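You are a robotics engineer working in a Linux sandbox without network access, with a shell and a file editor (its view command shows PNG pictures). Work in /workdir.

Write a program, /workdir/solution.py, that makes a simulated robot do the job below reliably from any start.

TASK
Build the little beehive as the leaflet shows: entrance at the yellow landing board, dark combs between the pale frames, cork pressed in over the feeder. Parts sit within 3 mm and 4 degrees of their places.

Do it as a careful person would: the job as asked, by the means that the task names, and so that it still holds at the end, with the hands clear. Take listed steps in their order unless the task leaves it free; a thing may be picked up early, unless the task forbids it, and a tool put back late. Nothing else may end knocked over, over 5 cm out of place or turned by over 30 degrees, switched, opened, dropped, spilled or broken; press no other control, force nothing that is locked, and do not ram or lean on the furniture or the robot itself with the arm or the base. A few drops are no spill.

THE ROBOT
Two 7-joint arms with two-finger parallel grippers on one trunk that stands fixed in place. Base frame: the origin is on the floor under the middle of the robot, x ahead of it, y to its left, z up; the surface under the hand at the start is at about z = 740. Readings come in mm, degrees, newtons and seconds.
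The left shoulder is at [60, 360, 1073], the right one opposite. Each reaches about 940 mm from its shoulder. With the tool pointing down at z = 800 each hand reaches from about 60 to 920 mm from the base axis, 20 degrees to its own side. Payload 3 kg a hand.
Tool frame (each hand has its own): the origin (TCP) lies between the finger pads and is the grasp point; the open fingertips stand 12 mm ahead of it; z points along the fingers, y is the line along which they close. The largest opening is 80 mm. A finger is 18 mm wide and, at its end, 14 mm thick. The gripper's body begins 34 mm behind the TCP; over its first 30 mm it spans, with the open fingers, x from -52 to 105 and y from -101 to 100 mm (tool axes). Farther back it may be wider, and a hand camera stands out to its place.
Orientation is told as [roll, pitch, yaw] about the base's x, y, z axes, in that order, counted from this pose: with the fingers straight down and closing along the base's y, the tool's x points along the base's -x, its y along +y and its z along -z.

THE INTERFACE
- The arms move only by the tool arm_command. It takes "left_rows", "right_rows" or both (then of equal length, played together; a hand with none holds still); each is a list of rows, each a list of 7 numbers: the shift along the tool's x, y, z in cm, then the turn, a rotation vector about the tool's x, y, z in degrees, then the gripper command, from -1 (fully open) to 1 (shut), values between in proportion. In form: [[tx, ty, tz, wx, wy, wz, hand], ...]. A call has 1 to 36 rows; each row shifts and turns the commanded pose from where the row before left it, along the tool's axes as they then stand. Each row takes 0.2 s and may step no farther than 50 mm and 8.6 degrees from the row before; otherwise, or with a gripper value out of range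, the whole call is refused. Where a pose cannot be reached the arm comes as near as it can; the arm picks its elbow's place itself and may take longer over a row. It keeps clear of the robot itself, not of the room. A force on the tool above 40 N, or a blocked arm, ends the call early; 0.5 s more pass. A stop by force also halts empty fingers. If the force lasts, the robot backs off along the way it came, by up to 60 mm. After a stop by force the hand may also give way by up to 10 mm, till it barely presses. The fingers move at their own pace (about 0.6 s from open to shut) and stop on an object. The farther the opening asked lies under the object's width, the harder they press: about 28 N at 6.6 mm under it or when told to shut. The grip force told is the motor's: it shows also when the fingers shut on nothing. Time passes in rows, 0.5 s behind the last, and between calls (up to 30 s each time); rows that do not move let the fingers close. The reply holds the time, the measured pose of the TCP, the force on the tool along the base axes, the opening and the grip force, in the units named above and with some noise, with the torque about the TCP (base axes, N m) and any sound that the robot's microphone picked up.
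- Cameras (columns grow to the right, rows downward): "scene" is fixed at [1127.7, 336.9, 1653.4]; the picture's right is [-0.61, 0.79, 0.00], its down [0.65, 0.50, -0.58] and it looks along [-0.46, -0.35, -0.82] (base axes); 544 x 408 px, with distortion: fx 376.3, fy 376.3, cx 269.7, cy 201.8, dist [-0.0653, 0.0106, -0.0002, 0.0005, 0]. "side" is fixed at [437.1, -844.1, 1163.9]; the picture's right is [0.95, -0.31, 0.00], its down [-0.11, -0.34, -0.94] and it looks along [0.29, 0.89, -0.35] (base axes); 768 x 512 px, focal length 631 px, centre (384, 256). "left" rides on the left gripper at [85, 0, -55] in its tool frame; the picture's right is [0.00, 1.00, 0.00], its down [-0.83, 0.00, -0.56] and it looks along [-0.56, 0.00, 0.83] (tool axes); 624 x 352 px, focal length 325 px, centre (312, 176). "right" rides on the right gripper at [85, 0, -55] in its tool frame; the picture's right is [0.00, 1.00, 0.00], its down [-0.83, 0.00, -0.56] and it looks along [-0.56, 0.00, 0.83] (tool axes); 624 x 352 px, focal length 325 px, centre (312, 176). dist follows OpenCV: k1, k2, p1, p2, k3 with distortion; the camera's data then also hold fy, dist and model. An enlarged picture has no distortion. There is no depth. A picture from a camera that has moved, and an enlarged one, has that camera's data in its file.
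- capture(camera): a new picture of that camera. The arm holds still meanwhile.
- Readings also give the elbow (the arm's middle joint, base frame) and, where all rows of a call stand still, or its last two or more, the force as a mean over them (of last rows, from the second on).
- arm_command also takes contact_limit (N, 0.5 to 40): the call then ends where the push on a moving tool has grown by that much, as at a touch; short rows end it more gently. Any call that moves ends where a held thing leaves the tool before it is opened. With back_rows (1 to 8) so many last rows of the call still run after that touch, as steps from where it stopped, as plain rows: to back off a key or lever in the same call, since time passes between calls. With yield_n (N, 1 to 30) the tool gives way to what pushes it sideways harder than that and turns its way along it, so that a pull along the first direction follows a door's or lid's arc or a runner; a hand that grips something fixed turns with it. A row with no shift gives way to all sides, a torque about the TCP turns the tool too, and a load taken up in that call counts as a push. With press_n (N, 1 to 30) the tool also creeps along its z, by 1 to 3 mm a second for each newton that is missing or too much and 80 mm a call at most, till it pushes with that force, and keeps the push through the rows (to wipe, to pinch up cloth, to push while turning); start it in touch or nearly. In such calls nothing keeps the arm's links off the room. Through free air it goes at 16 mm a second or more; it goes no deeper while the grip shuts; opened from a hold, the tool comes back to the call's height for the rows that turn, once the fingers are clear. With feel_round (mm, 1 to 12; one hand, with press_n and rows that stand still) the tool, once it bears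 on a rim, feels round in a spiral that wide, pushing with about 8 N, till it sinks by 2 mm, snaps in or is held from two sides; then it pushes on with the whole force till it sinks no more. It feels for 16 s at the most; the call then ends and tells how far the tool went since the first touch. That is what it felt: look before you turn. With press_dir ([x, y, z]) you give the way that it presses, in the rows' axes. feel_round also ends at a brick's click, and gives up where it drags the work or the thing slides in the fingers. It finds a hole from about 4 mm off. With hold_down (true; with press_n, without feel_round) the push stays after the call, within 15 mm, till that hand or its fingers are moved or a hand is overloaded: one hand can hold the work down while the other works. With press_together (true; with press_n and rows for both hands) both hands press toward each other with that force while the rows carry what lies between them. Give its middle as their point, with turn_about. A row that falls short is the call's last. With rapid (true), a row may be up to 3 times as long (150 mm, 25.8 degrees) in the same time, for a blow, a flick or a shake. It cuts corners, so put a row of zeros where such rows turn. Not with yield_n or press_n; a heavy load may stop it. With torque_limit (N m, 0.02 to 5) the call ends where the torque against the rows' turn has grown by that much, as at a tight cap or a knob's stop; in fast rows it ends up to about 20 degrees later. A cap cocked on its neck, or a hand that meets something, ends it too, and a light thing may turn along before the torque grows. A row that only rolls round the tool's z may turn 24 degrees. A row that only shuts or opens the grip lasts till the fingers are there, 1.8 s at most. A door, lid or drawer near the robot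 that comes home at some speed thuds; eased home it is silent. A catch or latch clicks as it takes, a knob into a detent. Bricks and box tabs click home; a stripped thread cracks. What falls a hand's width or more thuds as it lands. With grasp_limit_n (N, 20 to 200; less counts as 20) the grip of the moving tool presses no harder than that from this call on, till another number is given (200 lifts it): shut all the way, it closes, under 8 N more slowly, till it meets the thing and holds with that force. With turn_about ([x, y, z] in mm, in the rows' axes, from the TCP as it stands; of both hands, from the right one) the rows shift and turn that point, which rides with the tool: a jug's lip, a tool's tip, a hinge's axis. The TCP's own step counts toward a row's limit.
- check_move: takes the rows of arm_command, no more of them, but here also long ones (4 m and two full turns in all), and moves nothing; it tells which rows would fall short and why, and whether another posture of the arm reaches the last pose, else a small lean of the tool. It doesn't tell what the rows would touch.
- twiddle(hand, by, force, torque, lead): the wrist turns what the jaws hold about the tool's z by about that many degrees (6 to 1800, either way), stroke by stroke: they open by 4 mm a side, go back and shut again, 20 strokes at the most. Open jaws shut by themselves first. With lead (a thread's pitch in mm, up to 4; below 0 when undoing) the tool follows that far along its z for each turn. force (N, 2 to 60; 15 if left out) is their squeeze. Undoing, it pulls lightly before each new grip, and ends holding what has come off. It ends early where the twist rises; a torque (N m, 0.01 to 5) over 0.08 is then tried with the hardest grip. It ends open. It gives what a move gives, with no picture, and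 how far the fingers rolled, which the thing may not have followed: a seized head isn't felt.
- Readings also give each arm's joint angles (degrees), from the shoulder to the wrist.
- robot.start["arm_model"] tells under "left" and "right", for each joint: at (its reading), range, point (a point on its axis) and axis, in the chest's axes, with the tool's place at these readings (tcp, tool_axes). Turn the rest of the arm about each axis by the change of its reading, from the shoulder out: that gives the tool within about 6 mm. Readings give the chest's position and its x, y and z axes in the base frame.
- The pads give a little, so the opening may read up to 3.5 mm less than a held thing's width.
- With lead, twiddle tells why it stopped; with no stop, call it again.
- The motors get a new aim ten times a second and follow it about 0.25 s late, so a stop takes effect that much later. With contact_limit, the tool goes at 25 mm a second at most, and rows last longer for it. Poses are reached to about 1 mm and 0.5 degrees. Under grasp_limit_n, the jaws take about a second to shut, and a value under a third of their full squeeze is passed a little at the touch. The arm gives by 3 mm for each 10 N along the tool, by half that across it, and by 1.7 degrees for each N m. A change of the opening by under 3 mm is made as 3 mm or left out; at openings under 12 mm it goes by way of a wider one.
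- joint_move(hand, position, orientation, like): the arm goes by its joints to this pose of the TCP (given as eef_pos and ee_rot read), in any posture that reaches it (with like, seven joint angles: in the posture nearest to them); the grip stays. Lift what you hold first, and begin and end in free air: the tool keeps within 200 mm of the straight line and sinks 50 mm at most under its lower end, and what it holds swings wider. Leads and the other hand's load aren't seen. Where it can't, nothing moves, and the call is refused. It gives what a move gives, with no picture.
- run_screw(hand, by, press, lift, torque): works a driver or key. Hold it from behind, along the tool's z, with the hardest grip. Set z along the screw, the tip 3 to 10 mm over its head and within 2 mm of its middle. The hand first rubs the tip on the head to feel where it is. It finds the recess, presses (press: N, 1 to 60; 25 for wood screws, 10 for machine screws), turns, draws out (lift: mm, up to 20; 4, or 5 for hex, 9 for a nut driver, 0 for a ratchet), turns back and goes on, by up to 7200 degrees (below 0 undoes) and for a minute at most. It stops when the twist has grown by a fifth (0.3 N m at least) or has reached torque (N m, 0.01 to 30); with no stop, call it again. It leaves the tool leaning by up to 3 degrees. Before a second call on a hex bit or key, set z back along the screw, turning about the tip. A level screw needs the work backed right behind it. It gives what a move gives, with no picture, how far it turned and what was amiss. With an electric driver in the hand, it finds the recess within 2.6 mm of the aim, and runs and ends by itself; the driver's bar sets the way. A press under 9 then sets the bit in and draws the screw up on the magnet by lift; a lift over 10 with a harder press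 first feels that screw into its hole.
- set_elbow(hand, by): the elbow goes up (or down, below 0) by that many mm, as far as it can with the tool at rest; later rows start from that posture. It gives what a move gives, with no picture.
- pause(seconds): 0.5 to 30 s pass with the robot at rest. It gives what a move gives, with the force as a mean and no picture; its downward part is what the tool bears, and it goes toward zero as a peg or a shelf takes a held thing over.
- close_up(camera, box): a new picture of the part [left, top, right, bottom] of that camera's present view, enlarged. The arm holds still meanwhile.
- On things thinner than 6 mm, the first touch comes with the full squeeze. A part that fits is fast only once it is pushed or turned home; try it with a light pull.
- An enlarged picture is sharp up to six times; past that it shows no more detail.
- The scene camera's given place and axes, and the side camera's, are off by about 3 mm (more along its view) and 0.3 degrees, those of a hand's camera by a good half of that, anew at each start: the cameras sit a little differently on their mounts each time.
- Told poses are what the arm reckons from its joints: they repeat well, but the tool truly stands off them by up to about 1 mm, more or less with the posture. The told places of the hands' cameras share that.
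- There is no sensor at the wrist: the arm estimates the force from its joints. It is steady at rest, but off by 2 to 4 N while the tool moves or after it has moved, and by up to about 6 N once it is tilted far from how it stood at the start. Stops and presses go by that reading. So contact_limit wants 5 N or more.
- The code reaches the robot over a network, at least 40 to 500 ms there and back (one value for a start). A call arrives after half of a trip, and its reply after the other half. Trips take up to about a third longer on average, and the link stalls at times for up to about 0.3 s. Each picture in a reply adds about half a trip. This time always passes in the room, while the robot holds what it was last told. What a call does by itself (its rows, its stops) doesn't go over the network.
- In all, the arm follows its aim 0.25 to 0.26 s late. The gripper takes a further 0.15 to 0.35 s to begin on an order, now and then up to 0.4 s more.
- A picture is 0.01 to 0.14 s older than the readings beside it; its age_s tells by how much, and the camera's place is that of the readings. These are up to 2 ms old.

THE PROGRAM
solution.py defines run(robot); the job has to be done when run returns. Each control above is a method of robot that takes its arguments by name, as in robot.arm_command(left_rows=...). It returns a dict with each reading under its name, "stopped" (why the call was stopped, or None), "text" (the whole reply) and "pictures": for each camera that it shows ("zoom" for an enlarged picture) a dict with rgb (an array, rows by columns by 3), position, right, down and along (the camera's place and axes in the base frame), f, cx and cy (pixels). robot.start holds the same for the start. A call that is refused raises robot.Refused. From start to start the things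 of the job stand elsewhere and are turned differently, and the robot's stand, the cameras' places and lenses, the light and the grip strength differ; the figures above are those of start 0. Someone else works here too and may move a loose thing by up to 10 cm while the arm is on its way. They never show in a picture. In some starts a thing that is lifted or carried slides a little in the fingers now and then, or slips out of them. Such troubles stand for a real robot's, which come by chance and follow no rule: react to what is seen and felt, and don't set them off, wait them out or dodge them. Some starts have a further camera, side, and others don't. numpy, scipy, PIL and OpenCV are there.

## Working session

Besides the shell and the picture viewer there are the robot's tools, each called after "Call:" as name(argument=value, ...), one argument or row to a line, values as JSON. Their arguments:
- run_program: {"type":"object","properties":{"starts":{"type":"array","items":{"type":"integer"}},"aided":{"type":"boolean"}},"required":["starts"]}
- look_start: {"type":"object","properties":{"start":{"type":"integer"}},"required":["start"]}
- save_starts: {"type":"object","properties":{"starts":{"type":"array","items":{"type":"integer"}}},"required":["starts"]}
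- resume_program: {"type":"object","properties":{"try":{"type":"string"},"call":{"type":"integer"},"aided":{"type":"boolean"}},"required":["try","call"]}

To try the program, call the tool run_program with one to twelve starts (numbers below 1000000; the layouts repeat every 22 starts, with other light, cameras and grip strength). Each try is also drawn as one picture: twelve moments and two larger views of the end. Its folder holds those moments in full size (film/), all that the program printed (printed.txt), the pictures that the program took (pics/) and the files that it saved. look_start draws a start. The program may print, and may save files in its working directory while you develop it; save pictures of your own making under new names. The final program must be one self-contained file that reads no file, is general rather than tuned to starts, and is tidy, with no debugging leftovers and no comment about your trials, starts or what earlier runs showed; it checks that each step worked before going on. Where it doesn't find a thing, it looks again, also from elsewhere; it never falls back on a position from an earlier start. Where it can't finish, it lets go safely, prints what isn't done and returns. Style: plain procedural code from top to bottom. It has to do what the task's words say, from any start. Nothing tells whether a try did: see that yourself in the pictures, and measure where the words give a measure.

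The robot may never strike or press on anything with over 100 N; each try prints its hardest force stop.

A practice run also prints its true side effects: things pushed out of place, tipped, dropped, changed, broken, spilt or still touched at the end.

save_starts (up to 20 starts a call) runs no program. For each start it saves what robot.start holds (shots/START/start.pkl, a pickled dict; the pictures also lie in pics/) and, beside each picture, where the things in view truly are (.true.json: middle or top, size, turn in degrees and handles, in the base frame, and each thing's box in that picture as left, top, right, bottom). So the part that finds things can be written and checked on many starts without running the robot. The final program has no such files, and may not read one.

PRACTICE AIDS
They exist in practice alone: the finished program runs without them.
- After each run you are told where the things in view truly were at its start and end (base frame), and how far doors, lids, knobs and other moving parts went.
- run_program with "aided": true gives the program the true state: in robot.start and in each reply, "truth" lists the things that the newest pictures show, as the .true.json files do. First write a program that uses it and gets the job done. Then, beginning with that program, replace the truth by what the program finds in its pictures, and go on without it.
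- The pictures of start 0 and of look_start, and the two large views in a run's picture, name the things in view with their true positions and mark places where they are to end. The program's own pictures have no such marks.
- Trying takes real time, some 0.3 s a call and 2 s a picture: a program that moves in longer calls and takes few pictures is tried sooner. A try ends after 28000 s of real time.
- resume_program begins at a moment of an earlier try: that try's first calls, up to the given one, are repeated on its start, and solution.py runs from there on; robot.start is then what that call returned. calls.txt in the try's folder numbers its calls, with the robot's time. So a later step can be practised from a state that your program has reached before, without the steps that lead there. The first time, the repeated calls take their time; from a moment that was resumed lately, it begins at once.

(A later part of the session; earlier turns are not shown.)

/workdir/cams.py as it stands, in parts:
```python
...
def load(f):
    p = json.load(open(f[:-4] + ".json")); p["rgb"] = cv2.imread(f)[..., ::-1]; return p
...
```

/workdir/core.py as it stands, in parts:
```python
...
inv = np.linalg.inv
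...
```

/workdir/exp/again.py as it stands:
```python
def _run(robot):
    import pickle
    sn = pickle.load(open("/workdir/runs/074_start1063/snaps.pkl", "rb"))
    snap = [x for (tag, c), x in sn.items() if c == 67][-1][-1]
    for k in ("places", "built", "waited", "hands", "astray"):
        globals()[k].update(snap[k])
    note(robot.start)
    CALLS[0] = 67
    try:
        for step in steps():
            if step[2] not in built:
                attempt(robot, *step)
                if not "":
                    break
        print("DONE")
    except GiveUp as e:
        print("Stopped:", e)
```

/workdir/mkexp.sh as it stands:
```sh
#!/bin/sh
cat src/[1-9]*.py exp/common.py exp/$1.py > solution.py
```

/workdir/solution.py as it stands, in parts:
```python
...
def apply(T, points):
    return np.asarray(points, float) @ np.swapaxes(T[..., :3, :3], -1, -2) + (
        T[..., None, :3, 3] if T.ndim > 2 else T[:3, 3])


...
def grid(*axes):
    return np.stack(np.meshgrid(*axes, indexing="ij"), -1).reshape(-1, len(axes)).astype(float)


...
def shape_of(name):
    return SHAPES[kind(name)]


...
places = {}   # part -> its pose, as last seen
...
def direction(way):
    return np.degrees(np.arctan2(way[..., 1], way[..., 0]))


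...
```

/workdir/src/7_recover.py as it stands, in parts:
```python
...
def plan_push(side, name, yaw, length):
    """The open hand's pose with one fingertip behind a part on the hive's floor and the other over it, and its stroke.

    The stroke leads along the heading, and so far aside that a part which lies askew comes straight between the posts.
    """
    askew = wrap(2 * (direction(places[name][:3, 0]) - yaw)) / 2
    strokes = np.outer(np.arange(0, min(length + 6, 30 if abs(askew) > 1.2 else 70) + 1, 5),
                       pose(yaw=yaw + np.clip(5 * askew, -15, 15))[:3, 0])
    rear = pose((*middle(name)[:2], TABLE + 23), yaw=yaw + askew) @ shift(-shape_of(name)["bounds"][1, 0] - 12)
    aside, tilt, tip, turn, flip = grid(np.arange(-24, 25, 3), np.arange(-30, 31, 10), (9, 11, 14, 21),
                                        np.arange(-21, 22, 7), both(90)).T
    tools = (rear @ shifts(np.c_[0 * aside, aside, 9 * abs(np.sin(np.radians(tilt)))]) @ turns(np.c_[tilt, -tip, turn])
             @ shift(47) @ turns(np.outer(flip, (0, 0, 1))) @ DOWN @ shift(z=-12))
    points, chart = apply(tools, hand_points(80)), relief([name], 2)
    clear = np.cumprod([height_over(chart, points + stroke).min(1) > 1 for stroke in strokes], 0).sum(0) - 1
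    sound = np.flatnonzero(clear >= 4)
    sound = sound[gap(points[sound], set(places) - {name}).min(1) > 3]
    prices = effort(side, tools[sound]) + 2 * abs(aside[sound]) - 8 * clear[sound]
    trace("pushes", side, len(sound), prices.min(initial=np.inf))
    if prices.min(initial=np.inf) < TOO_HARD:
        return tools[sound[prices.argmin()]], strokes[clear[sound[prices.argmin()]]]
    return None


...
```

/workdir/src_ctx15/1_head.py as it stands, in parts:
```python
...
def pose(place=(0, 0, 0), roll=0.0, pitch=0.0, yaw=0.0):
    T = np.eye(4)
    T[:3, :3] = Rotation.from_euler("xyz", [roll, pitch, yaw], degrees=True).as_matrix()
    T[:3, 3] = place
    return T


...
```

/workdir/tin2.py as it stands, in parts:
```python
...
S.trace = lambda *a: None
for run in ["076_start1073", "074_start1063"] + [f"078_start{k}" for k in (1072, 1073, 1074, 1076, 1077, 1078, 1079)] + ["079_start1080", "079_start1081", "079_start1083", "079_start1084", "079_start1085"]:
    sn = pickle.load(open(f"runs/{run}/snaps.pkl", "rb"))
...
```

```bash
cd /workdir && for s in 1083 1084 1085; do echo "== $s"; sed -n '/PLAN/,$p' runs/079_start$s/printed.txt | grep -v -E '^  #|option|joints|reach every|measure|proper inf|makeshift 300|neighbour' | cut -c1-200 | head -60; done; grep -n "F \[" runs/079_start1080/printed.txt | grep -i -E "force|40" | grep -v "None" | tail -5 | cut -c1-260; cat again.sh
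```

```text
== 1083
PLAN 1 face 1 cross False [-56.  46.  22.   0.   0. 179.]
#103 STEP long wall 2
#103 RECOVER long wall 2
#111 hive left [665.3 -10.9 739.9  -0.    0.  -99.9] 0.76
#111 locate long wall 2 [622.8  52.2 776.1 -83.    0.5  79.3] 0.82 
#111 way out [ -0.24  80.12  75.   164.19 260.12 145.  ]
#124 hive left [671.3  10.1 739.8   0.    0.  -15.9] 0.87
#124 locate long wall 2 [604.4 -25.5 775.9 -83.2   0.2 163.2] 0.82 
#124 way out [-97.48 164.11  75.   369.33 344.11 145.  ]
#124 pushes left 9 -85.47
#124 nudge [ 677.3   15.9  786.  -166.     0.    73.2] [-65.65  24.3    0.  ]
#139 hive left [671.6  10.4 739.7   0.    0.  -15.9] 0.85
#139 locate long wall 2 [542.4  -8.  775.  -83.9   0.1 165.6] 0.87 
#139 makeshift 117.01 [ 75.    0.  -91.    0.  -37.5   0. ] [0. 0. 0. 0. 0. 0.] 16.00 0.00 None
#149 meeting -11.51 [ 622.6    6.9 1142.9    6.4   69.    95. ] [ 615.7  -82.4 1091.4   -8.    73.3  -98.5] [  0.    3.5 -20.  180.    0.   -0. ]
#162 offered [-0.42  0.79  0.76  0.44  0.24  0.14] 0.90
#174 STEP floor
#176 hive left [670.2  11.4 740.   -0.    0.  -16. ] 0.79
#186 hive left [663.7 -10.1 739.8  -0.    0.  -99. ] 0.86
#189 hive left [663.7 -10.1 739.9  -0.    0.  -99. ] 0.86
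#194 hive left [663.2 -10.3 739.8  -0.    0.  -99.1] 0.86
#194 entered [ 0.3   0.45 91.5  -0.01  0.23  0.21]
#195 down [-0.24 -0.18  0.39  0.09  0.23  0.21]
#200 hive left [663.6 -10.6 739.8  -0.    0.  -99.1] 0.93
#200 seat long wall 2 0.59
DONE
                                                                                                                                                                                                        
== 1084
PLAN 0 face 1 cross False [-39. -46.  22.   0.   0.  -1.]
#69 STEP long wall 1
#69 RECOVER long wall 1
#77 hive left [686.7  -0.1 739.8  -0.   -0.  -99.8] 0.82
#77 locate long wall 1 [745.5  27.4 775.7 -82.9  -0.3 -98.7] 0.88 
#77 way out [164.24 -99.85 125.    -0.3   80.15  90.  ]
#90 hive left [662.6  29.8 739.8  -0.   -0.  -14.9] 0.88
#90 locate long wall 1 [634.2  92.2 774.6 -84.   -0.  -14.7] 0.88 
#90 way out [372.56 -14.9  135.   -97.78 165.1   85.  ]
#90 pushes left 100 -103.94
#90 nudge [ 677.    27.4  786.  -166.     0.    75.3] [-68.01  16.59   0.  ]
#105 hive left [662.6  29.9 739.8   0.    0.  -14.9] 0.81
#105 locate long wall 1 [570.9 108.5 774.9 -83.8  -0.2 -15.6] 0.87 
#105 makeshift 104.90 [-75.   0. -91.   0.  30.   0.] [0. 0. 0. 0. 0. 0.] 16.00 0.00 None
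#115 meeting -15.25 [ 694.2   39.1 1155.4   -7.4  -68.9  -89.8] [ 685.2  -42.3 1092.4   16.5  -80.6   67. ] [  0.    3.5 -20.  180.    0.   -0. ]
#122 refused
#130 offered [ 1.88  0.43  0.32  0.77  1.32 -0.18] 0.93
#142 STEP floor
#144 confirm floor [663.2  29.7 740.    0.    0.  -15. ] 0.93 [662.6  29.9 740.    0.    0.  -14.9]
#146 confirm floor [663.1  29.7 740.    0.   -0.  -15. ] 0.94 [663.2  29.7 740.    0.    0.  -15. ]
#155 hive left [684.6  20.7 740.   -0.   -0.  -79.6] 0.89
#158 hive left [684.5  20.7 740.    0.   -0.  -79.6] 0.90
#163 hive left [682.3  20.9 740.   -0.   -0.  -79.5] 0.92
#163 entered [ 1.06  1.61 90.81  0.05  0.24 -0.01]
#164 down [ 0.83  1.36  1.01  0.05  0.04 -0.11]
#169 hive left [683.   21.  739.9  -0.   -0.  -79.5] 0.88
#169 seat long wall 1 0.80
DONE
                                                                                                                                                                                                        
== 1085
PLAN 0 face 1 cross False [-24. -46.  22.   0.   0.   1.]
#86 STEP long wall 1
#86 RECOVER long wall 1
#94 hive left [686.   11.  740.    0.    0.  -99.7] 0.79
#94 locate long wall 1 [745.8  27.  787.5 -78.   -0.4 -95.5] 0.75 
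#100 locate long wall 1 [745.6  26.9 787.  -77.5  -0.2 -95.6] 0.81 
#100 way out [174.98 -99.7  115.     0.41  80.3  105.  ]
#113 hive left [661.7  11.4 739.9   0.    0.  -14.6] 0.89
#113 locate long wall 1 [653.4  70.3 775.5 -84.8  -0.1 -13.5] 0.82 
#113 way out [376.51 -14.62 110.   -97.86 165.38 105.  ]
#113 pushes left 47 -98.77
#113 nudge [ 697.5    6.2  786.  -166.     0.    76.5] [-69.16  10.83   0.  ]
#128 hive left [661.7  11.4 739.8   0.    0.  -14.7] 0.80
#128 locate long wall 1 [588.8  85.3 775.7 -84.6  -0.2 -13.9] 0.88 
#128 makeshift 108.25 [-75.   0. -91.   0.  60.   0.] [0. 0. 0. 0. 0. 0.] 16.00 0.00 None
#131 reach left hand would fall short: row 2 (row 2: the arm would meet the robot's body; short by 10.0 mm and 0.0 degrees; another posture of the arm reaches the last pose)
Setback: the left arm would fall short
#140 hive left [661.7  11.4 739.8  -0.   -0.  -14.7] 0.85
#140 locate long wall 1 [589.3  85.2 775.6 -84.6   0.1 -14. ] 0.86 
#140 makeshift 110.23 [-75.   0. -91.   0. -30. 180.] [0. 0. 0. 0. 0. 0.] 16.00 0.00 None
#150 meeting -13.97 [ 626.5   96.9 1138.1  -55.1   64.2   31.7] [ 639.9    7.4 1088.2  -56.7  -64.7  137.9] [  0.    3.5 -20.  180.    0.   -0. ]
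#163 offered [ 0.39  0.51  0.55 -0.31  0.52  0.37] 0.94
#175 STEP floor
#177 confirm floor [661.3  12.  739.9   0.    0.  -14.9] 0.92 [661.7  11.4 740.    0.    0.  -14.7]
#179 confirm floor [661.5  12.  740.    0.    0.  -14.8] 0.97 [661.3  12.  740.    0.    0.  -14.9]
#189 hive left [ 684.    10.7  740.3    0.     0.  -100.4] 0.85
#192 hive left [ 684.    10.6  740.2    0.     0.  -100.4] 0.85
#197 hive left [ 680.7   10.6  740.1   -0.     0.  -100.5] 0.88
#197 entered [ 0.47  2.47 91.61 -0.29 -0.27  0.39]
#198 down [ 0.07  2.74  0.7  -0.19  0.13  0.39]
#203 hive left [ 682.2   10.7  740.     0.     0.  -100.4] 0.80
#203 seat long wall 1 0.57
DONE
                                                                                                                                                                                                        
74:  #65 t240.8 l n4 [748.3 300.  863.6   0.    0.1  73.5] err [-0.7 -0.2 -0.6  0.   0.1 -0.1] F [0.2 0.1 0. ] w 15.7 
108:  #93 t319.0 l n16 [ 686.8  -35.2  848.1   10.7    0.1 -100.8] err [ 0.2  0.9 -3.3  0.3  0.1  0.1] F [1.  0.6 2.1] w 15.7 stopped in row 16 (left hand): the force on the tool passed its limit at 40 N (t
182:  #110 t402.2 l n8 [ 653.9   73.   980.6   -0.1   -0.  -164.8] err [-0.5  0.6 -0.6  0.1 -0.  -0.2] F [ 1.5  1.6 -1.7] w 35.4 
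183:  #111 t406.1 l n11 [ 718.4   84.1 1084.8    0.    -2.9 -130.1] err [-1.3  0.2 -0.5  0.   0.1  0.1] F [1.1 0.4 0.5] w 80.0 
185:  #115 t417.2 l n20 [ 540.6  -71.7 1067.4    0.   -11.1   35. ] err [ 0.  -0.5  0.1 -0.  -0.1 -0. ] F [ 1.6  0.  -0.2] w 80.0 
#!/bin/sh
# again.sh RUN CALL [all] : goes on from the snapshot at that call
cat > exp/again.py <<F
def _run(robot):
    import pickle
    sn = pickle.load(open("/workdir/runs/$1/snaps.pkl", "rb"))
    snap = [x for (tag, c), x in sn.items() if c == $2][-1][-1]
    for k in ("places", "built", "waited", "hands", "astray"):
        globals()[k].update(snap[k])
    note(robot.start)
    CALLS[0] = $2
    try:
        for step in steps():
            if step[2] not in built:
                attempt(robot, *step)
                if not "$3":
                    break
        print("DONE")
    except GiveUp as e:
        print("Stopped:", e)
F
sh mkexp.sh again
```

```bash
cd /workdir && sh again.sh 079_start1080 116 && tail -3 runs/079_start1080/calls.txt && grep -n "^116\|^115\|^ *116" runs/079_start1080/calls.txt | cut -c1-150
```

```text
115 417.2 s arm_command
116 417.6 s capture
117 449.1 s arm_command
115:115 417.2 s arm_command
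116:116 417.6 s capture
```

Call:
resume_program(
  try="079_start1080",
  call=116,
  aided=true,
)

```text
start 1080: the program ran to its end; ended at 964 s after 126 calls; force stops 1, the hardest at 40 N; side effects: none; picture: runs/080_start1080/film.png
truly, at the start (base frame, mm): hive floor middle [870.0, 30.0, 802.0], turned -109.0 degrees; long wall middle [748.0, 299.0, 802.0], turned 73.0 degrees; long wall middle [797.0, 284.0, 802.0], turned 73.0 degrees; entrance wall middle [652.0, 328.0, 802.0], turned -107.0 degrees; vent wall middle [701.0, 313.0, 802.0], turned -107.0 degrees; foundation frame middle [632.0, -448.0, 794.0], turned -4.0 degrees; comb frame middle [642.0, -299.0, 794.0], turned -4.0 degrees; comb frame middle [646.0, -249.0, 794.0], turned -4.0 degrees; foundation frame middle [636.0, -399.0, 794.0], turned -4.0 degrees; frame feeder middle [639.0, -349.0, 794.0], turned -4.0 degrees; inner cover middle [656.0, -32.0, 757.0], turned -90.0 degrees; hive roof middle [838.0, -296.0, 780.0], turned -100.0 degrees; cork middle [607.0, 173.0, 752.0], turned -84.0 degrees; slotted stand middle [726.0, 305.0, 754.0], turned -107.0 degrees; slotted stand middle [639.0, -349.0, 754.0], turned -4.0 degrees
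truly, at the end (base frame, mm): hive floor middle [697.0, 13.0, 802.0], turned -166.0 degrees; long wall middle [664.0, 70.0, 812.0], turned -166.0 degrees; long wall middle [661.0, 9.0, 766.0], turned 17.0 degrees; entrance wall middle [652.0, 328.0, 802.0], turned -107.0 degrees; vent wall middle [701.0, 313.0, 802.0], turned -107.0 degrees; foundation frame middle [632.0, -448.0, 794.0], turned -4.0 degrees; comb frame middle [642.0, -299.0, 794.0], turned -4.0 degrees; comb frame middle [646.0, -249.0, 794.0], turned -4.0 degrees; foundation frame middle [636.0, -399.0, 794.0], turned -4.0 degrees; frame feeder middle [639.0, -349.0, 794.0], turned -4.0 degrees; inner cover middle [759.0, 560.0, 757.0], turned -90.0 degrees; hive roof middle [838.0, -296.0, 780.0], turned -100.0 degrees; cork middle [607.0, 173.0, 752.0], turned -84.0 degrees; slotted stand middle [639.0, -349.0, 754.0], turned -4.0 degrees
es left 9 339.79
#242 pushes right 9 334.65
Stopped: the long wall 1 cannot be got out of the hive
```

```bash
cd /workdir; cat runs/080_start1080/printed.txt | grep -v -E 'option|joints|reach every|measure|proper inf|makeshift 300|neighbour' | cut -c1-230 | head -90
```

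```text
#116 STEP long wall 1
#116 RECOVER long wall 1
  #117 t419.2 l n2 [ 540.4  -71.8 1067.4   -0.1  -11.1   35. ] err [ 0.2 -0.3  0.   0.1 -0.1  0. ] F [ 1.5  0.  -0.1] w 80.0 
  #118 t425.8 l n28 [ 719.5   84.5 1084.3    0.1   -2.7 -129.8] err [-0.6 -0.3 -0.  -0.1  0.3 -0.2] F [ 1.6 -1.7  0.4] w 80.0 
  #120 t431.4 l n18 [ 641.9   26.  1099.3    0.    11.   -50.1] err [ 0.  -0.1 -0.1 -0.   0.   0.1] F [1.4 0.9 2.8] w 80.0 
  #122 t437.2 l n20 [ 541.7  -71.7 1067.5    0.   -11.1   34.9] err [-0.2 -0.2  0.   0.  -0.1  0.1] F [ 1.7 -1.2  1. ] w 80.0 
#123 hive left [ 673.4   10.4  740.1   -0.     0.  -164.1] 0.78
#123 locate long wall 1 [640.3  58.2 775.  -84.3  -0.4  18. ] 0.87 
#123 way out [ 372.39 -344.13  145.    -97.48 -164.13   75.  ]
#123 pushes left 10 81.17
#123 nudge [715.3   8.7 783.5 170.9 -10.  -71.2] [-26.89 -13.31  -0.  ]
  #124 t465.0 l n1 [ 541.9  -71.4 1090.     0.   -11.    34.9] err [-0.5  0.   0.1  0.   0.   0.1] F [ 1.5 -0.4  0.2] w 80.0 
  #125 t468.8 l n0 [ 715.2    8.1 1089.8    9.2    9.9  108.8] err [ 0.5  0.2  0.3 -0.1 -0.1 -0.1] F [2.3 0.2 1.7] w 80.0 
  #127 t471.9 l n5 [ 715.2    8.4 1010.1    9.3    9.9  108.8] err [ 0.3  0.2 -0.  -0.2 -0.1 -0.1] F [ 1.5 -1.4  0. ] w 80.0 
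  #128 t475.6 l n14 [715.1   9.6 824.1   9.3   9.9 108.8] err [-0.8 -0.  -0.7 -0.2 -0.1 -0.1] F [ 1.3 -0.8  0.3] w 80.0 
  #129 t478.6 l n10 [714.8   9.1 784.3   9.3   9.9 108.8] err [-0.4  0.5 -0.8 -0.2 -0.1 -0.1] F [ 2.   0.  -0.4] w 80.0 
  #130 t481.3 l n9 [688.5  -4.8 784.8   9.3   9.9 108.7] err [ 0.4  0.2 -1.2 -0.2 -0.1  0. ] F [1.8 0.2 0.4] w 80.0 
  #131 t484.3 l n6 [691.5  -2.8 828.    9.3   9.9 108.8] err [-0.3  0.4  0.6 -0.2 -0.1 -0.1] F [ 1.4 -0.5 -0.3] w 80.0 
  #132 t487.7 l n12 [691.6  -2.9 980.1   9.3   9.9 108.8] err [-0.   0.4 -0.  -0.2 -0.1 -0.1] F [ 2.6 -0.4  1.1] w 80.0 
  #133 t490.0 l n24 [695.3   7.2 992.7   8.    8.4 123. ] err [-70.4  30.8  95.3 -10.6   0.4 107.5] F [2.7 0.7 1.1] w 80.0 
  #134 t491.6 l n6 [ 693.5    6.4 1003.9    8.     8.4  122.5] err [-12.9  -9.9  84.6  -0.1  -0.1   0.5] F [ 2.6 -0.1  0.6] w 80.0 
  #135 t498.4 l n0 [ 720.5   85.2 1089.9    0.1   -3.1 -129.8] err [ 0.6  0.   0.1 -0.1 -0.1 -0.2] F [ 0.5 -0.9 -0.9] w 80.0 
  #136 t499.8 l n2 [ 720.2   85.  1084.3    0.1   -3.1 -129.8] err [ 0.3 -0.1 -0.1 -0.1 -0.1 -0.2] F [ 2.2 -0.5 -0.2] w 80.0 
  #138 t505.1 l n18 [ 642.1   25.7 1099.1   -0.    11.   -50.2] err [-0.4 -0.1 -0.  -0.  -0.   0.2] F [1.2 1.1 0. ] w 80.0 
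  #140 t510.9 l n20 [ 540.9  -71.  1067.1    0.   -10.9   34.9] err [0.1 0.8 0.4 0.  0.1 0.1] F [1.  0.5 1.3] w 80.0 
#141 hive left [ 659.1    2.4  739.9   -0.     0.  -169.3] 0.37
#141 hive left [ 652.     1.3  740.    -0.     0.  -168.7] 0.75
#141 locate long wall 1 [620.8  52.2 775.6 -83.6  -0.5  14.8] 0.85 
#141 way out [ 385.94 -348.65  145.    -98.71 -168.65   75.  ]
#141 pushes left 6 203.12
#141 nudge [693.7   2.4 786.  166.    0.  -75.2] [-26.88 -13.31  -0.  ]
  #142 t542.6 l n1 [ 541.2  -71.4 1090.3    0.   -10.9   34.8] err [-0.1  0.1 -0.3  0.   0.1  0.2] F [ 0.4  0.  -0.1] w 80.0 
  #143 t545.5 l n0 [ 678.1   10.9 1089.6   14.     0.1  104.6] err [ 0.4 -0.   0.4 -0.   0.1  0.2] F [1.8 1.8 1.7] w 80.0 
  #145 t548.1 l n6 [ 693.6    2.5 1009.7   14.     0.1  104.6] err [-0.1  0.1  0.3 -0.   0.1  0.2] F [2.2 0.8 0.5] w 80.0 
  #146 t551.9 l n14 [693.8   2.7 825.7  14.    0.1 104.6] err [-0.2 -0.2  0.3 -0.   0.1  0.2] F [2.  0.6 1.1] w 80.0 
  #147 t554.8 l n10 [693.8   2.5 786.5  14.    0.1 104.6] err [-0.   0.1 -0.5 -0.   0.1  0.2] F [3.3 0.6 1.9] w 80.0 
  #148 t557.6 l n9 [666.8 -11.1 786.   13.9   0.1 104.6] err [0.2 0.1 0.  0.1 0.1 0.2] F [ 3.1  2.7 -1.4] w 80.0 
  #149 t559.8 l n6 [669.9  -9.3 831.2  14.    0.1 104.6] err [ 0.1  0.6 -0.  -0.   0.1  0.2] F [ 2.   0.7 -0.1] w 80.0 
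  #150 t563.1 l n12 [670.   -8.9 980.1  14.    0.1 104.6] err [-0.3  0.4 -0.  -0.   0.1  0.2] F [1.4 0.4 0. ] w 80.0 
  #151 t565.1 l n24 [673.   -0.5 990.7  12.5  -0.4 117.5] err [-71.1  31.6  97.4  -4.9 -10.6 112. ] F [ 1.2  0.8 -0.4] w 80.0 
  #152 t566.8 l n6 [671.9  -1.2 997.9  12.6  -0.3 117. ] err [  0.8 -18.7  90.2  -0.1  -0.    0.5] F [ 2.4  1.3 -0.6] w 80.0 
  #153 t573.2 l n0 [ 697.2   77.8 1089.9    0.1   -3.  -130.1] err [-0.5 -0.2  0.1 -0.1 -0.   0.1] F [0.9 1.  1.4] w 80.0 
  #154 t574.6 l n2 [ 697.7   77.6 1083.9    0.1   -3.  -130.1] err [-0.4  0.3  0.4 -0.1 -0.   0.1] F [0.2 0.2 1.2] w 80.0 
  #156 t579.9 l n18 [ 619.8   19.8 1099.2   -0.1   11.1  -50. ] err [ 0.1  0.4 -0.   0.1  0.1 -0. ] F [ 0.1  0.3 -0.9] w 80.0 
  #158 t585.7 l n20 [ 518.7  -78.1 1067.3    0.1  -11.1   35.1] err [ 0.1  0.4  0.2 -0.1 -0.1 -0.1] F [1.4 0.4 1.9] w 80.0 
#159 hive left [ 638.    -5.8  739.9   -0.    -0.  -172.5] 0.36
#159 hive left [ 629.8   -6.2  740.1   -0.     0.  -171.7] 0.74
#159 locate long wall 1 [601.9  45.9 776.2 -82.9  -0.3  11.6] 0.85 
#159 way out [ 398.75 -351.68  145.    -99.31 -171.68   75.  ]
  #160 t620.3 l n11 [ 620.5   59.1 1009.5    0.    -0.1    8.3] err [-0.4  0.1  0.1  0.  -0.1  0. ] F [0.5 1.2 1.2] w 34.8 
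  #161 t627.0 l n20 [620.2  58.8 870.1   0.   -0.1   8.3] err [ 0.  -0.2 -0.5  0.  -0.1  0. ] F [1.  1.  0.7] w 34.8 
  #162 t628.8 l n1 [620.2  58.7 870.1   0.   -0.1   8.3] err [ 0.  -0.3 -0.5  0.  -0.1  0. ] F [1.4 0.6 0.7] w 8.4 
  #163 t632.3 l n13 [664.8  74.  870.2   0.    0.1  14.7] err [-0.6  0.1 -0.7 -0.   0.1  0.3] F [2.4 0.2 0.4] w 8.4 
  #164 t633.9 l n1 [664.7  73.9 870.1   0.    0.   14.8] err [-0.5  0.  -0.6  0.  -0.   0.2] F [ 1.5 -0.6  0.9] w 35.4 
  #165 t636.5 l n8 [664.1  74.1 919.9   0.1   0.   14.8] err [ 0.   0.4 -0.4 -0.1 -0.   0.2] F [1.  1.1 0.5] w 35.4 
  #166 t639.0 l n8 [664.   74.  980.3   0.    0.   14.8] err [ 0.1  0.3 -0.3  0.  -0.   0.2] F [ 2.3 -0.2  0.6] w 35.4 
  #167 t645.8 l n25 [ 727.7   85.9 1084.9   -0.1   -2.8 -129.9] err [ 0.3 -0.  -0.7  0.1  0.2 -0.1] F [1.7 0.9 1.1] w 80.0 
  #169 t651.1 l n18 [ 649.2   27.2 1099.6   -0.    11.   -50. ] err [ 0.4  0.1 -0.4 -0.  -0.   0. ] F [ 1.7  0.8 -0.7] w 80.0 
  #171 t657.0 l n20 [ 548.1  -70.7 1067.4   -0.1  -11.    35. ] err [ 0.5  0.5 -0.   0.1 -0.  -0. ] F [0.1 0.5 1.8] w 80.0 
#172 hive left [ 681.2    9.6  740.    -0.     0.1 -165.9] 0.77
#172 locate long wall 1 [647.3  59.4 775.6 -83.9  -0.4  17.4] 0.88 
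#172 way out [ 377.27 -345.91  145.    -96.52 -165.91   75.  ]
#172 pushes left 6 342.02
#172 pushes right 6 33.26
  #173 t689.1 l n21 [ 469.9  520.2 1129.9    0.     0.1   -0.2] err [ 0.1  0.2  0.1 -0.   0.1  0.2] F [1.8 0.5 1.4] w 80.0 
#173 nudge [722.6   6.7 782.2 171.    0.  -72.6] [-17.48  -9.72  -0.  ]
  #174 t690.4 r n1 [ 469.6 -520.3 1128.9    0.1    0.    -0.1] err [ 0.3 -0.2  0.8 -0.1 -0.   0.1] F [-0.2 -0.9  0. ] w 80.0 
  #175 t693.8 r n0 [ 685.4  -13.5 1089.7    9.1   -0.2  107.6] err [-0.3  0.3  0.4 -0.1 -0.2 -0.2] F [ 2.   0.5 -0.2] w 80.0 
  #177 t696.4 r n6 [ 718.4    4.8 1010.     9.    -0.2  107.5] err [-0.3  0.7  0.1 -0.  -0.2 -0.1] F [ 0.4 -1.2  1.2] w 80.0 
  #178 t700.2 r n14 [721.9   7.3 822.2   9.   -0.2 107.5] err [-0.8  0.5  0.1 -0.  -0.2 -0.1] F [1.2 0.6 1.4] w 80.0 
  #179 t702.9 r n9 [721.9   7.  782.9   9.   -0.2 107.5] err [-0.5  0.7 -0.6 -0.  -0.2 -0.1] F [0.5 0.3 1.9] w 80.0 
  #180 t705.1 r n6 [705.1  -3.2 782.7   8.9  -0.2 107.4] err [ 0.1  0.2 -0.5  0.1 -0.2  0. ] F [2.9 0.8 0.6] w 80.0 
  #181 t707.2 r n6 [708.2  -0.2 827.4   9.   -0.2 107.5] err [-1.   0.2 -0.2 -0.  -0.2 -0.1] F [ 1.1  0.9 -0.6] w 80.0 
  #182 t708.6 l n2 [ 469.8  520.3 1129.9    0.     0.    -0.2] err [ 0.2  0.2  0.1  0.  -0.   0.1] F [ 0.7 -0.3 -0.8] w 80.0 
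  #183 t715.0 r n27 [ 470.2 -519.7 1130.2    0.2    0.1    0.2] err [-0.2  0.3 -0.2 -0.2  0.1 -0.2] F [ 0.6 -0.1  1.5] w 80.0 
  #184 t716.5 l n1 [ 470.   520.4 1129.8    0.     0.    -0.2] err [-0.   0.3  0.2  0.  -0.   0.1] F [1.2 0.6 0.7] w 80.0 
  #185 t720.0 l n0 [ 726.7   85.8 1089.6    0.1   -3.2 -130.1] err [ 0.1  0.1  0.4 -0.1 -0.2  0.1] F [ 1.5 -0.1  0.3] w 80.0 
  #186 t721.4 l n2 [ 726.8   86.4 1084.3    0.2   -3.2 -130. ] err [ 0.6 -0.2 -0.1 -0.2 -0.2 -0. ] F [ 1.3 -0.9  1. ] w 80.0 
  #188 t726.8 l n18 [ 647.9   26.8 1099.1    0.2   11.   -50.1] err [ 0.  -0.7  0.1 -0.2 -0.   0.1] F [1.5 0.8 0.7] w 80.0 
  #190 t732.6 l n20 [ 547.7  -70.7 1067.9   -0.   -10.7   34.8] err [ 0.1  0.  -0.4  0.   0.3  0.2] F [0.6 0.9 0. ] w 80.0 
#191 hive left [ 668.     5.3  740.1   -0.     0.  -168.1] 0.75
#191 locate long wall 1 [636.2  56.  776.2 -83.3  -0.3  15.3] 0.85 
#191 way out [ 383.55 -348.09  145.    -98.08 -168.09   75.  ]
#191 pushes left 7 358.70
#191 pushes right 7 143.79
  #192 t768.4 l n21 [ 468.4  520.  1131.     0.2    0.1    0.2] err [ 1.6  0.  -1.  -0.2  0.1 -0.2] F [ 0.6 -1.3 -2.1] w 80.0 
#192 nudge [708.5   6.6 783.7 169.    0.  -74.7] [-22.29 -11.31  -0.  ]
  #193 t769.8 r n1 [ 469.8 -519.7 1130.3    0.2    0.1    0.2] err [ 0.3  0.2 -0.2 -0.1  0.1 -0.1] F [ 0.1 -0.9  1.5] w 80.0 
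  #194 t773.3 r n0 [ 675.2  -12.  1090.3   11.2    0.1  105.3] err [-0.2  0.3 -0.3 -0.2  0.1  0. ] F [ 1.8 -1.   0.2] w 80.0 
  #196 t776.0 r n6 [ 708.3    6.7 1009.3   11.2    0.1  105.3] err [-0.2  0.1  0.7 -0.2  0.1  0. ] F [0.8 0.  1.6] w 80.0 
```

```bash
cd /workdir && cat > tin4.py <<'EOF'
import pickle, sys, time, numpy as np, solution as S
from solution import *
np.set_printoptions(suppress=True, precision=1, linewidth=160)
S.trace = lambda *a: None
for run in sys.argv[1:]:
    sn = pickle.load(open(f"runs/{run}/snaps.pkl", "rb"))
    for c in [c for tag, c in sn if tag == "locate"]:
        name, T, merit, snap = sn[("locate", c)]
        for k in ("places", "built", "waited", "hands", "astray"):
            getattr(S, k).clear(); getattr(S, k).update(snap[k])
        inh = inv(places["floor"]) @ T
        b = shape_of(name)["bounds"]
        print(run, c, round(merit, 2), direction(inh[:3, 0]).round(1), "railup" if inh[2, 1] > 0 else "down", apply(inh, grid(b[:, 0], [0], b[:, 2])).round(1).tolist())
EOF
python3 tin4.py 080_start1080 079_start1081 079_start1083 079_start1084 079_start1085 078_start1073 078_start1078 078_start1072 078_start1077 076_start1073
```

```text
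080_start1080 123 0.87 -177.9 down [[103.2, 52.6, 24.0], [107.1, -51.8, 34.3], [-73.7, 46.1, 25.2], [-69.8, -58.3, 35.6]]
080_start1080 141 0.85 -176.6 down [[102.6, 53.4, 23.3], [108.9, -50.8, 35.0], [-74.1, 42.8, 24.6], [-67.8, -61.4, 36.3]]
080_start1080 159 0.85 -176.7 down [[102.4, 53.4, 22.6], [108.4, -50.6, 35.6], [-74.3, 43.3, 23.5], [-68.3, -60.7, 36.6]]
080_start1080 172 0.88 -176.6 down [[102.9, 52.9, 24.1], [109.1, -51.3, 35.1], [-73.8, 42.6, 25.1], [-67.6, -61.7, 36.1]]
080_start1080 191 0.85 -176.6 down [[102.7, 53.2, 23.5], [108.9, -50.9, 35.7], [-74.0, 42.6, 24.4], [-67.8, -61.5, 36.6]]
080_start1080 210 0.87 -176.6 down [[102.7, 53.2, 23.2], [109.0, -51.0, 35.0], [-74.0, 42.6, 24.5], [-67.7, -61.5, 36.3]]
080_start1080 229 0.86 -176.6 down [[102.6, 53.4, 22.5], [108.9, -50.7, 35.1], [-74.0, 42.9, 24.0], [-67.7, -61.2, 36.6]]
080_start1080 242 0.86 -176.6 down [[103.0, 53.0, 24.1], [109.2, -51.3, 34.8], [-73.7, 42.5, 25.1], [-67.5, -61.7, 35.8]]
079_start1081 102 0.87 -177.7 down [[101.7, 52.9, 24.0], [105.8, -51.4, 35.6], [-75.2, 45.9, 23.5], [-71.1, -58.4, 35.1]]
079_start1081 115 0.89 -177.6 down [[101.7, 53.1, 23.5], [106.1, -51.2, 35.4], [-75.2, 45.7, 23.9], [-70.8, -58.5, 35.8]]
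079_start1083 111 0.82 179.2 down [[35.2, 50.3, 24.2], [33.6, -53.9, 36.9], [-141.8, 52.8, 22.7], [-143.4, -51.4, 35.4]]
079_start1083 124 0.82 179.1 down [[35.5, 50.3, 23.9], [33.9, -54.0, 36.4], [-141.5, 53.0, 23.3], [-143.1, -51.2, 35.8]]
079_start1083 139 0.87 -178.5 down [[-33.4, 53.5, 24.3], [-30.7, -50.8, 35.5], [-210.4, 48.8, 23.8], [-207.6, -55.5, 35.0]]
079_start1084 77 0.88 1.2 down [[-123.5, -52.8, 22.6], [-125.7, 51.4, 35.5], [53.4, -49.2, 23.4], [51.3, 55.0, 36.3]]
079_start1084 90 0.88 0.2 down [[-131.5, -51.8, 23.8], [-132.0, 52.6, 34.8], [45.5, -51.1, 23.8], [45.0, 53.3, 34.8]]
079_start1084 105 0.87 -0.7 down [[-198.6, -50.9, 23.6], [-197.3, 53.5, 34.9], [-21.6, -53.1, 24.1], [-20.3, 51.3, 35.3]]
079_start1085 33 0.91 7.1 railup [[-97.8, -188.9, 0.6], [-97.8, -188.9, 34.7], [114.6, -162.6, 0.7], [114.6, -162.6, 34.8]]
079_start1085 94 0.75 4.2 down [[-106.5, -52.5, 25.0], [-114.1, 49.9, 46.9], [70.0, -39.7, 26.2], [62.4, 62.7, 48.1]]
079_start1085 100 0.81 4.1 down [[-106.5, -52.6, 24.0], [-114.0, 49.7, 46.7], [70.0, -39.8, 24.6], [62.6, 62.4, 47.3]]
079_start1085 113 0.82 1.1 down [[-109.3, -51.5, 25.8], [-111.4, 53.0, 35.4], [67.7, -48.0, 26.3], [65.6, 56.6, 35.9]]
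079_start1085 128 0.88 0.9 down [[-176.2, -53.0, 25.7], [-177.9, 51.5, 35.5], [0.7, -50.3, 26.4], [-0.9, 54.2, 36.2]]
079_start1085 140 0.86 0.7 down [[-176.0, -52.7, 26.1], [-177.3, 51.9, 35.9], [1.0, -50.4, 25.8], [-0.3, 54.2, 35.6]]
078_start1073 77 0.87 2.0 down [[-81.3, -58.5, 22.9], [-84.9, 45.7, 35.2], [95.6, -52.4, 24.0], [91.9, 51.8, 36.3]]
078_start1073 90 0.91 2.5 down [[-82.2, -59.4, 23.8], [-86.6, 44.8, 36.3], [94.7, -51.7, 22.7], [90.3, 52.4, 35.1]]
078_start1073 105 0.97 2.8 down [[-70.3, -59.9, 24.3], [-75.3, 44.4, 35.7], [106.5, -51.2, 23.3], [101.5, 53.0, 34.7]]
078_start1073 120 0.97 3.9 down [[-68.1, -62.9, 24.2], [-75.1, 41.2, 35.8], [108.5, -50.9, 23.1], [101.5, 53.2, 34.7]]
078_start1073 135 0.98 3.8 down [[-68.5, -62.7, 24.5], [-75.3, 41.4, 36.3], [108.1, -51.0, 23.5], [101.3, 53.1, 35.3]]
078_start1073 150 0.98 3.9 down [[-68.3, -63.1, 24.8], [-75.3, 41.1, 36.2], [108.3, -51.1, 24.0], [101.3, 53.0, 35.4]]
078_start1073 165 0.95 3.9 down [[-68.5, -62.6, 24.2], [-75.5, 41.6, 35.8], [108.1, -50.7, 23.0], [101.1, 53.5, 34.7]]
078_start1073 180 0.97 4.0 down [[-68.0, -63.0, 24.2], [-75.2, 41.1, 36.0], [108.5, -50.7, 22.9], [101.4, 53.4, 34.7]]
078_start1073 195 0.95 3.9 down [[-68.2, -62.9, 24.0], [-75.2, 41.2, 35.7], [108.4, -50.9, 23.2], [101.4, 53.2, 35.0]]
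078_start1073 210 0.93 3.8 down [[-68.4, -62.9, 24.1], [-75.3, 41.3, 35.0], [108.2, -51.1, 23.0], [101.3, 53.1, 33.9]]
078_start1073 225 0.92 3.8 down [[-68.3, -62.6, 24.2], [-75.2, 41.5, 35.9], [108.3, -50.8, 23.4], [101.4, 53.4, 35.1]]
078_start1073 240 0.94 3.9 down [[-68.5, -62.7, 24.1], [-75.4, 41.4, 35.8], [108.1, -50.8, 23.2], [101.2, 53.3, 35.0]]
078_start1073 255 0.9 3.9 down [[-68.5, -62.7, 24.5], [-75.5, 41.5, 35.5], [108.1, -50.7, 23.6], [101.1, 53.5, 34.6]]
078_start1073 270 0.87 3.8 down [[-62.5, -63.3, 23.7], [-69.4, 40.8, 35.2], [114.1, -51.5, 23.2], [107.2, 52.7, 34.7]]
078_start1073 285 0.78 3.3 down [[-54.5, -60.8, 22.5], [-59.5, 43.1, 36.2], [121.8, -50.8, 11.0], [116.8, 53.2, 24.7]]
078_start1073 291 0.79 3.3 down [[-54.0, -61.1, 22.8], [-58.9, 42.8, 37.0], [122.3, -51.0, 10.5], [117.4, 52.9, 24.6]]
078_start1073 310 0.78 -179.3 down [[106.8, 51.6, 25.3], [107.3, -52.5, 11.4], [-69.9, 49.4, 35.5], [-69.4, -54.6, 21.6]]
078_start1073 323 0.82 2.0 down [[-63.6, -53.2, 22.7], [-66.7, 51.0, 34.6], [113.0, -47.0, 13.9], [110.0, 57.2, 25.8]]
078_start1073 338 0.87 0.2 down [[-13.3, -52.4, 19.8], [-13.0, 52.0, 31.6], [163.5, -51.8, 10.8], [163.8, 52.5, 22.6]]
078_start1073 350 0.88 0.3 down [[-13.2, -52.4, 19.8], [-13.1, 51.9, 31.7], [163.6, -51.6, 11.0], [163.7, 52.8, 22.9]]
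078_start1078 105 0.75 -177.3 railup [[59.0, -44.7, 23.6], [54.2, 58.3, 43.0], [-117.8, -53.0, 23.5], [-122.6, 50.1, 42.9]]
078_start1078 111 0.86 -177.3 railup [[58.9, -44.6, 22.9], [54.1, 58.5, 42.3], [-117.9, -52.9, 22.9], [-122.7, 50.2, 42.3]]
078_start1078 124 0.81 -177.3 railup [[59.4, -45.0, 23.9], [54.6, 58.2, 42.6], [-117.5, -53.3, 24.4], [-122.2, 49.9, 43.1]]
078_start1078 137 0.81 -177.5 railup [[59.2, -45.7, 23.8], [54.8, 57.7, 41.4], [-117.6, -53.4, 24.3], [-122.1, 50.0, 41.9]]
078_start1078 156 0.85 -178.9 railup [[85.2, -49.8, 24.4], [83.2, 55.2, 25.3], [-91.7, -53.2, 24.8], [-93.8, 51.7, 25.7]]
078_start1078 175 0.83 -178.8 railup [[85.2, -49.5, 24.3], [83.0, 55.4, 25.1], [-91.8, -53.2, 25.0], [-94.0, 51.8, 25.7]]
078_start1078 194 0.75 173.3 railup [[128.5, -65.9, 10.1], [141.0, 38.4, 11.7], [-46.6, -45.2, 25.4], [-34.2, 59.1, 27.0]]
078_start1078 200 0.81 173.3 railup [[128.5, -66.1, 9.4], [140.9, 38.1, 11.3], [-46.6, -45.6, 25.1], [-34.2, 58.6, 27.0]]
078_start1078 212 0.74 173.4 railup [[128.9, -65.2, 10.0], [141.2, 39.1, 11.8], [-46.2, -44.8, 25.6], [-33.9, 59.4, 27.5]]
078_start1078 218 0.79 173.3 railup [[128.6, -66.3, 9.9], [140.9, 37.9, 11.5], [-46.5, -45.9, 25.5], [-34.2, 58.4, 27.1]]
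078_start1078 230 0.74 173.3 railup [[128.4, -66.0, 10.3], [140.8, 38.2, 11.7], [-46.7, -45.4, 25.5], [-34.3, 58.8, 26.9]]
078_start1078 236 0.81 173.4 railup [[128.8, -66.3, 9.4], [141.0, 38.0, 11.0], [-46.3, -45.9, 25.3], [-34.1, 58.3, 27.0]]
078_start1078 255 0.83 -176.8 railup [[86.2, -43.1, 14.3], [80.5, 61.7, 15.9], [-90.2, -52.8, 24.7], [-95.9, 52.0, 26.3]]
078_start1078 270 0.0 -176.0 railup [[141.2, -41.7, 0.0], [135.9, 62.5, 11.5], [-32.9, -53.8, 30.0], [-38.1, 50.5, 41.4]]
078_start1078 276 0.0 176.6 railup [[134.5, -45.9, 24.1], [140.9, 58.9, 22.2], [-41.1, -35.5, 5.1], [-34.8, 69.3, 3.3]]
078_start1078 283 0.27 177.4 railup [[29.1, -35.0, 117.8], [-36.0, 31.3, 166.7], [-74.0, -30.3, -26.0], [-139.1, 36.1, 22.8]]
078_start1078 292 0.0 177.6 railup [[135.5, -47.3, 16.0], [140.1, 57.5, 18.4], [-40.7, -39.9, 31.6], [-36.0, 65.0, 34.1]]
078_start1078 301 0.0 -175.7 railup [[140.8, -37.2, 10.8], [133.2, 67.0, 20.8], [-35.7, -50.5, 15.1], [-43.3, 53.8, 25.1]]
078_start1078 310 0.0 -165.5 railup [[134.6, -41.5, 29.3], [108.6, 59.9, 21.2], [-36.7, -85.8, 24.7], [-62.7, 15.6, 16.5]]
078_start1078 319 0.0 -176.1 railup [[125.4, -20.0, 31.6], [118.5, 84.5, 39.5], [-51.2, -31.9, 34.5], [-58.1, 72.6, 42.4]]
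078_start1078 326 0.0 -177.2 railup [[137.1, -43.4, 12.6], [132.2, 61.4, 14.3], [-39.3, -51.9, 24.5], [-44.2, 52.9, 26.2]]
078_start1078 333 0.0 -174.9 railup [[140.7, -40.8, 15.4], [131.6, 63.6, 22.1], [-35.5, -56.6, 22.2], [-44.6, 47.8, 28.9]]
078_start1072 77 0.76 -0.2 railup [[-122.5, 52.8, 23.8], [-122.9, -52.2, 24.9], [54.5, 52.2, 24.1], [54.1, -52.8, 25.1]]
078_start1072 83 0.83 -0.1 railup [[-122.9, 52.6, 24.3], [-123.2, -52.4, 24.9], [54.1, 52.2, 24.5], [53.8, -52.8, 25.1]]
078_start1072 96 0.79 -1.0 railup [[-122.6, 53.0, 24.2], [-124.4, -51.9, 25.5], [54.4, 50.0, 23.4], [52.6, -55.0, 24.7]]
078_start1072 111 0.82 -0.8 railup [[-92.4, 53.2, 24.2], [-93.9, -51.7, 25.3], [84.6, 50.6, 24.3], [83.1, -54.4, 25.4]]
078_start1072 126 0.83 -0.8 railup [[-92.3, 53.0, 24.0], [-93.8, -52.0, 25.1], [84.7, 50.4, 24.0], [83.2, -54.6, 25.1]]
078_start1072 141 0.82 -0.8 railup [[-92.4, 53.2, 24.1], [-93.9, -51.8, 25.4], [84.6, 50.5, 24.2], [83.1, -54.4, 25.4]]
078_start1072 156 0.82 -0.9 railup [[-92.0, 53.1, 24.2], [-93.6, -51.9, 25.3], [85.0, 50.4, 24.3], [83.4, -54.6, 25.4]]
078_start1072 171 0.82 -0.9 railup [[-92.4, 53.0, 24.3], [-94.0, -52.0, 24.9], [84.6, 50.3, 24.2], [83.0, -54.6, 24.7]]
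078_start1072 186 0.82 -0.9 railup [[-92.3, 53.0, 23.9], [-93.9, -52.0, 24.7], [84.6, 50.3, 24.1], [83.0, -54.7, 24.9]]
078_start1072 201 0.81 -0.9 railup [[-92.3, 52.9, 24.2], [-93.9, -52.1, 25.3], [84.7, 50.3, 24.3], [83.1, -54.7, 25.3]]
078_start1072 216 0.8 -1.1 railup [[-94.9, 53.0, 25.3], [-96.9, -52.0, 26.0], [81.8, 49.7, 16.1], [79.8, -55.3, 16.9]]
078_start1072 231 0.8 -1.1 railup [[-94.4, 53.0, 24.2], [-96.3, -52.0, 25.6], [82.3, 49.7, 15.3], [80.4, -55.3, 16.7]]
078_start1072 246 0.82 -2.0 railup [[-78.5, 54.5, 27.8], [-82.2, -50.5, 27.0], [97.8, 48.3, 13.1], [94.0, -56.6, 12.2]]
078_start1072 261 0.82 -1.5 railup [[-73.0, 53.5, 28.2], [-75.7, -51.4, 27.1], [103.3, 49.0, 12.0], [100.5, -55.9, 11.0]]
078_start1072 276 0.82 -0.9 railup [[-68.3, 52.6, 28.6], [-70.0, -52.4, 27.2], [107.9, 49.9, 11.3], [106.1, -55.0, 10.0]]
078_start1072 288 0.81 0.9 railup [[-71.7, 47.6, 29.0], [-70.3, -57.4, 27.0], [104.5, 50.2, 12.5], [105.9, -54.8, 10.5]]
078_start1072 300 0.81 1.3 railup [[-72.7, 47.1, 29.1], [-70.5, -57.9, 27.4], [103.4, 51.1, 11.8], [105.6, -53.9, 10.1]]
078_start1072 315 0.85 1.2 railup [[-61.0, 48.1, 30.0], [-59.1, -56.8, 27.4], [115.0, 51.8, 10.9], [116.9, -53.2, 8.3]]
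078_start1072 334 0.78 -3.2 railup [[-94.4, 53.6, 25.4], [-100.2, -51.3, 26.2], [81.9, 43.9, 13.6], [76.2, -61.0, 14.4]]
078_start1072 340 0.79 -3.2 railup [[-94.5, 53.4, 25.6], [-100.2, -51.4, 26.5], [81.8, 43.7, 13.5], [76.1, -61.2, 14.5]]
078_start1072 355 0.79 -2.8 railup [[-94.3, 52.9, 25.9], [-99.2, -51.9, 26.9], [82.1, 44.4, 13.6], [77.1, -60.4, 14.6]]
078_start1072 370 0.79 -3.1 railup [[-95.6, 53.5, 25.8], [-101.3, -51.4, 26.7], [80.6, 43.9, 12.6], [75.0, -61.0, 13.5]]
078_start1072 385 0.78 -3.4 railup [[-85.2, 55.0, 25.8], [-91.5, -49.9, 26.7], [90.8, 44.4, 11.1], [84.6, -60.4, 12.0]]
078_start1072 391 0.77 -3.4 railup [[-85.2, 54.7, 25.6], [-91.4, -50.1, 26.2], [90.8, 44.2, 10.7], [84.7, -60.6, 11.2]]
078_start1072 406 0.76 -3.6 railup [[-77.0, 55.9, 25.8], [-83.4, -48.9, 26.5], [99.0, 45.0, 10.0], [92.5, -59.8, 10.7]]
078_start1072 412 0.73 -3.6 railup [[-76.8, 55.7, 26.0], [-83.3, -49.1, 26.6], [99.1, 44.6, 9.8], [92.6, -60.2, 10.4]]
078_start1072 424 0.78 -3.2 railup [[-95.7, 53.3, 25.1], [-101.4, -51.5, 26.7], [80.5, 43.5, 11.1], [74.7, -61.4, 12.7]]
078_start1072 437 0.8 -2.5 railup [[-94.4, 53.0, 24.4], [-98.9, -51.9, 25.9], [82.2, 45.3, 14.9], [77.7, -59.6, 16.4]]
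078_start1072 455 0.77 -2.3 railup [[-31.5, 52.5, 24.2], [-35.6, -52.4, 25.9], [144.7, 45.4, 9.1], [140.6, -59.5, 10.7]]
078_start1072 461 0.79 -2.4 railup [[-31.7, 52.5, 24.0], [-35.9, -52.4, 25.5], [144.4, 45.2, 8.0], [140.2, -59.7, 9.5]]
078_start1077 77 0.79 0.2 railup [[-92.1, 52.3, 23.2], [-91.7, -52.7, 24.3], [84.9, 52.9, 24.1], [85.3, -52.1, 25.2]]
078_start1077 90 0.81 0.0 railup [[-91.6, 52.2, 23.7], [-91.5, -52.8, 24.5], [85.4, 52.3, 23.9], [85.5, -52.7, 24.8]]
078_start1077 105 0.8 -0.1 railup [[-91.5, 47.0, 23.5], [-91.7, -58.0, 24.4], [85.5, 46.6, 24.0], [85.3, -58.4, 24.9]]
078_start1077 120 0.8 0.0 railup [[-91.8, 52.1, 24.1], [-91.7, -52.9, 24.7], [85.2, 52.2, 23.9], [85.3, -52.8, 24.5]]
078_start1077 135 0.8 -0.1 railup [[-92.0, 52.2, 23.8], [-92.1, -52.8, 24.7], [85.0, 52.0, 24.1], [84.9, -53.0, 25.0]]
078_start1077 150 0.78 -0.1 railup [[-91.8, 52.1, 23.2], [-91.9, -52.9, 24.1], [85.2, 51.9, 23.8], [85.1, -53.1, 24.7]]
076_start1073 105 0.83 -177.2 railup [[83.7, -44.2, 23.9], [78.6, 60.7, 25.4], [-93.1, -52.7, 23.6], [-98.2, 52.1, 25.1]]
076_start1073 118 0.84 -177.2 railup [[84.0, -43.7, 23.7], [78.8, 61.2, 24.7], [-92.8, -52.4, 24.1], [-97.9, 52.4, 25.1]]
076_start1073 131 0.84 -177.3 railup [[83.6, -44.3, 23.8], [78.6, 60.6, 25.0], [-93.2, -52.7, 23.3], [-98.2, 52.2, 24.5]]
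```

```bash
cd /workdir && python3 - <<'EOF'
p='src/7_recover.py'
s=open(p).read()
old="""    strokes = np.outer(np.arange(0, min(length + 6, 30 if abs(askew) > 1.2 else 70) + 1, 5),
                       pose(yaw=yaw + np.clip(5 * askew, -15, 15))[:3, 0])
"""
new="""    far, veer = (20, 42 * np.sign(askew)) if abs(askew) > 1.5 else (70, 5 * askew)
    strokes = np.outer(np.arange(0, min(length + 6, far) + 1, 5), pose(yaw=yaw + veer)[:3, 0])
"""
assert old in s
s=s.replace(old,new)
s=s.replace("sound = np.flatnonzero(clear >= 4)","sound = np.flatnonzero(clear >= 3)")
open(p,'w').write(s)
EOF
sed -i 's/, "079_start1085"\]/]/' tin2.py; sh mkexp.sh topple; python3 tin2.py | grep -A2 -E "1073|1078|1080|1081"
```

```text
076_start1073 1 [-7.2  3.9 28. ] -177.2 railup | -280 120.00000000000001 [671.3  10.  -15. ] 24
    left -195 None 2.3
    right -195 None 2.9
--
078_start1073 0 [ 5.3 -2.9 26.1] 2.0 down | -100 85.00000000000001 [ 671.3   10.  -165. ] 32
    left -165 None 1.8
    right -165 None 2.5
--
078_start1078 1 [-31.8   2.   36.7] -177.3 railup | -277 94.99999999999999 [681.3  10.  -15. ] 13
    left -195 None 1.8
    right -195 None 2.7
--
079_start1080 1 [15.8 -3.3 26.5] -178.0 down | -100 75.0 [ 671.3   10.  -165. ] 35
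    left -165 (array([-40.7,  13. ,  43.5,  14.8,   1. , -87.5]), np.float64(15.0), np.float64(-123.0)) 2.2
    right -165 (array([-40.9,   9.3,  42.2,   7. ,  -6.8, -80.8]), np.float64(20.0), np.float64(-123.0)) 3.0
079_start1081 1 [15.3 -3.1 26.1] -177.7 down | -100 75.0 [ 671.3   10.  -165. ] 19
    left -165 (array([-41.3,  13. ,  43.5,  14.8,   1.1, -87.3]), np.float64(15.0), np.float64(-123.0)) 1.9
    right -165 (array([-40.9,   3.4,  43.5,  -0.5, -14.9, -87.3]), np.float64(15.0), np.float64(-123.0)) 2.6
```

```bash
cd /workdir && sh again.sh 079_start1080 116
```

```text
(no output)
```

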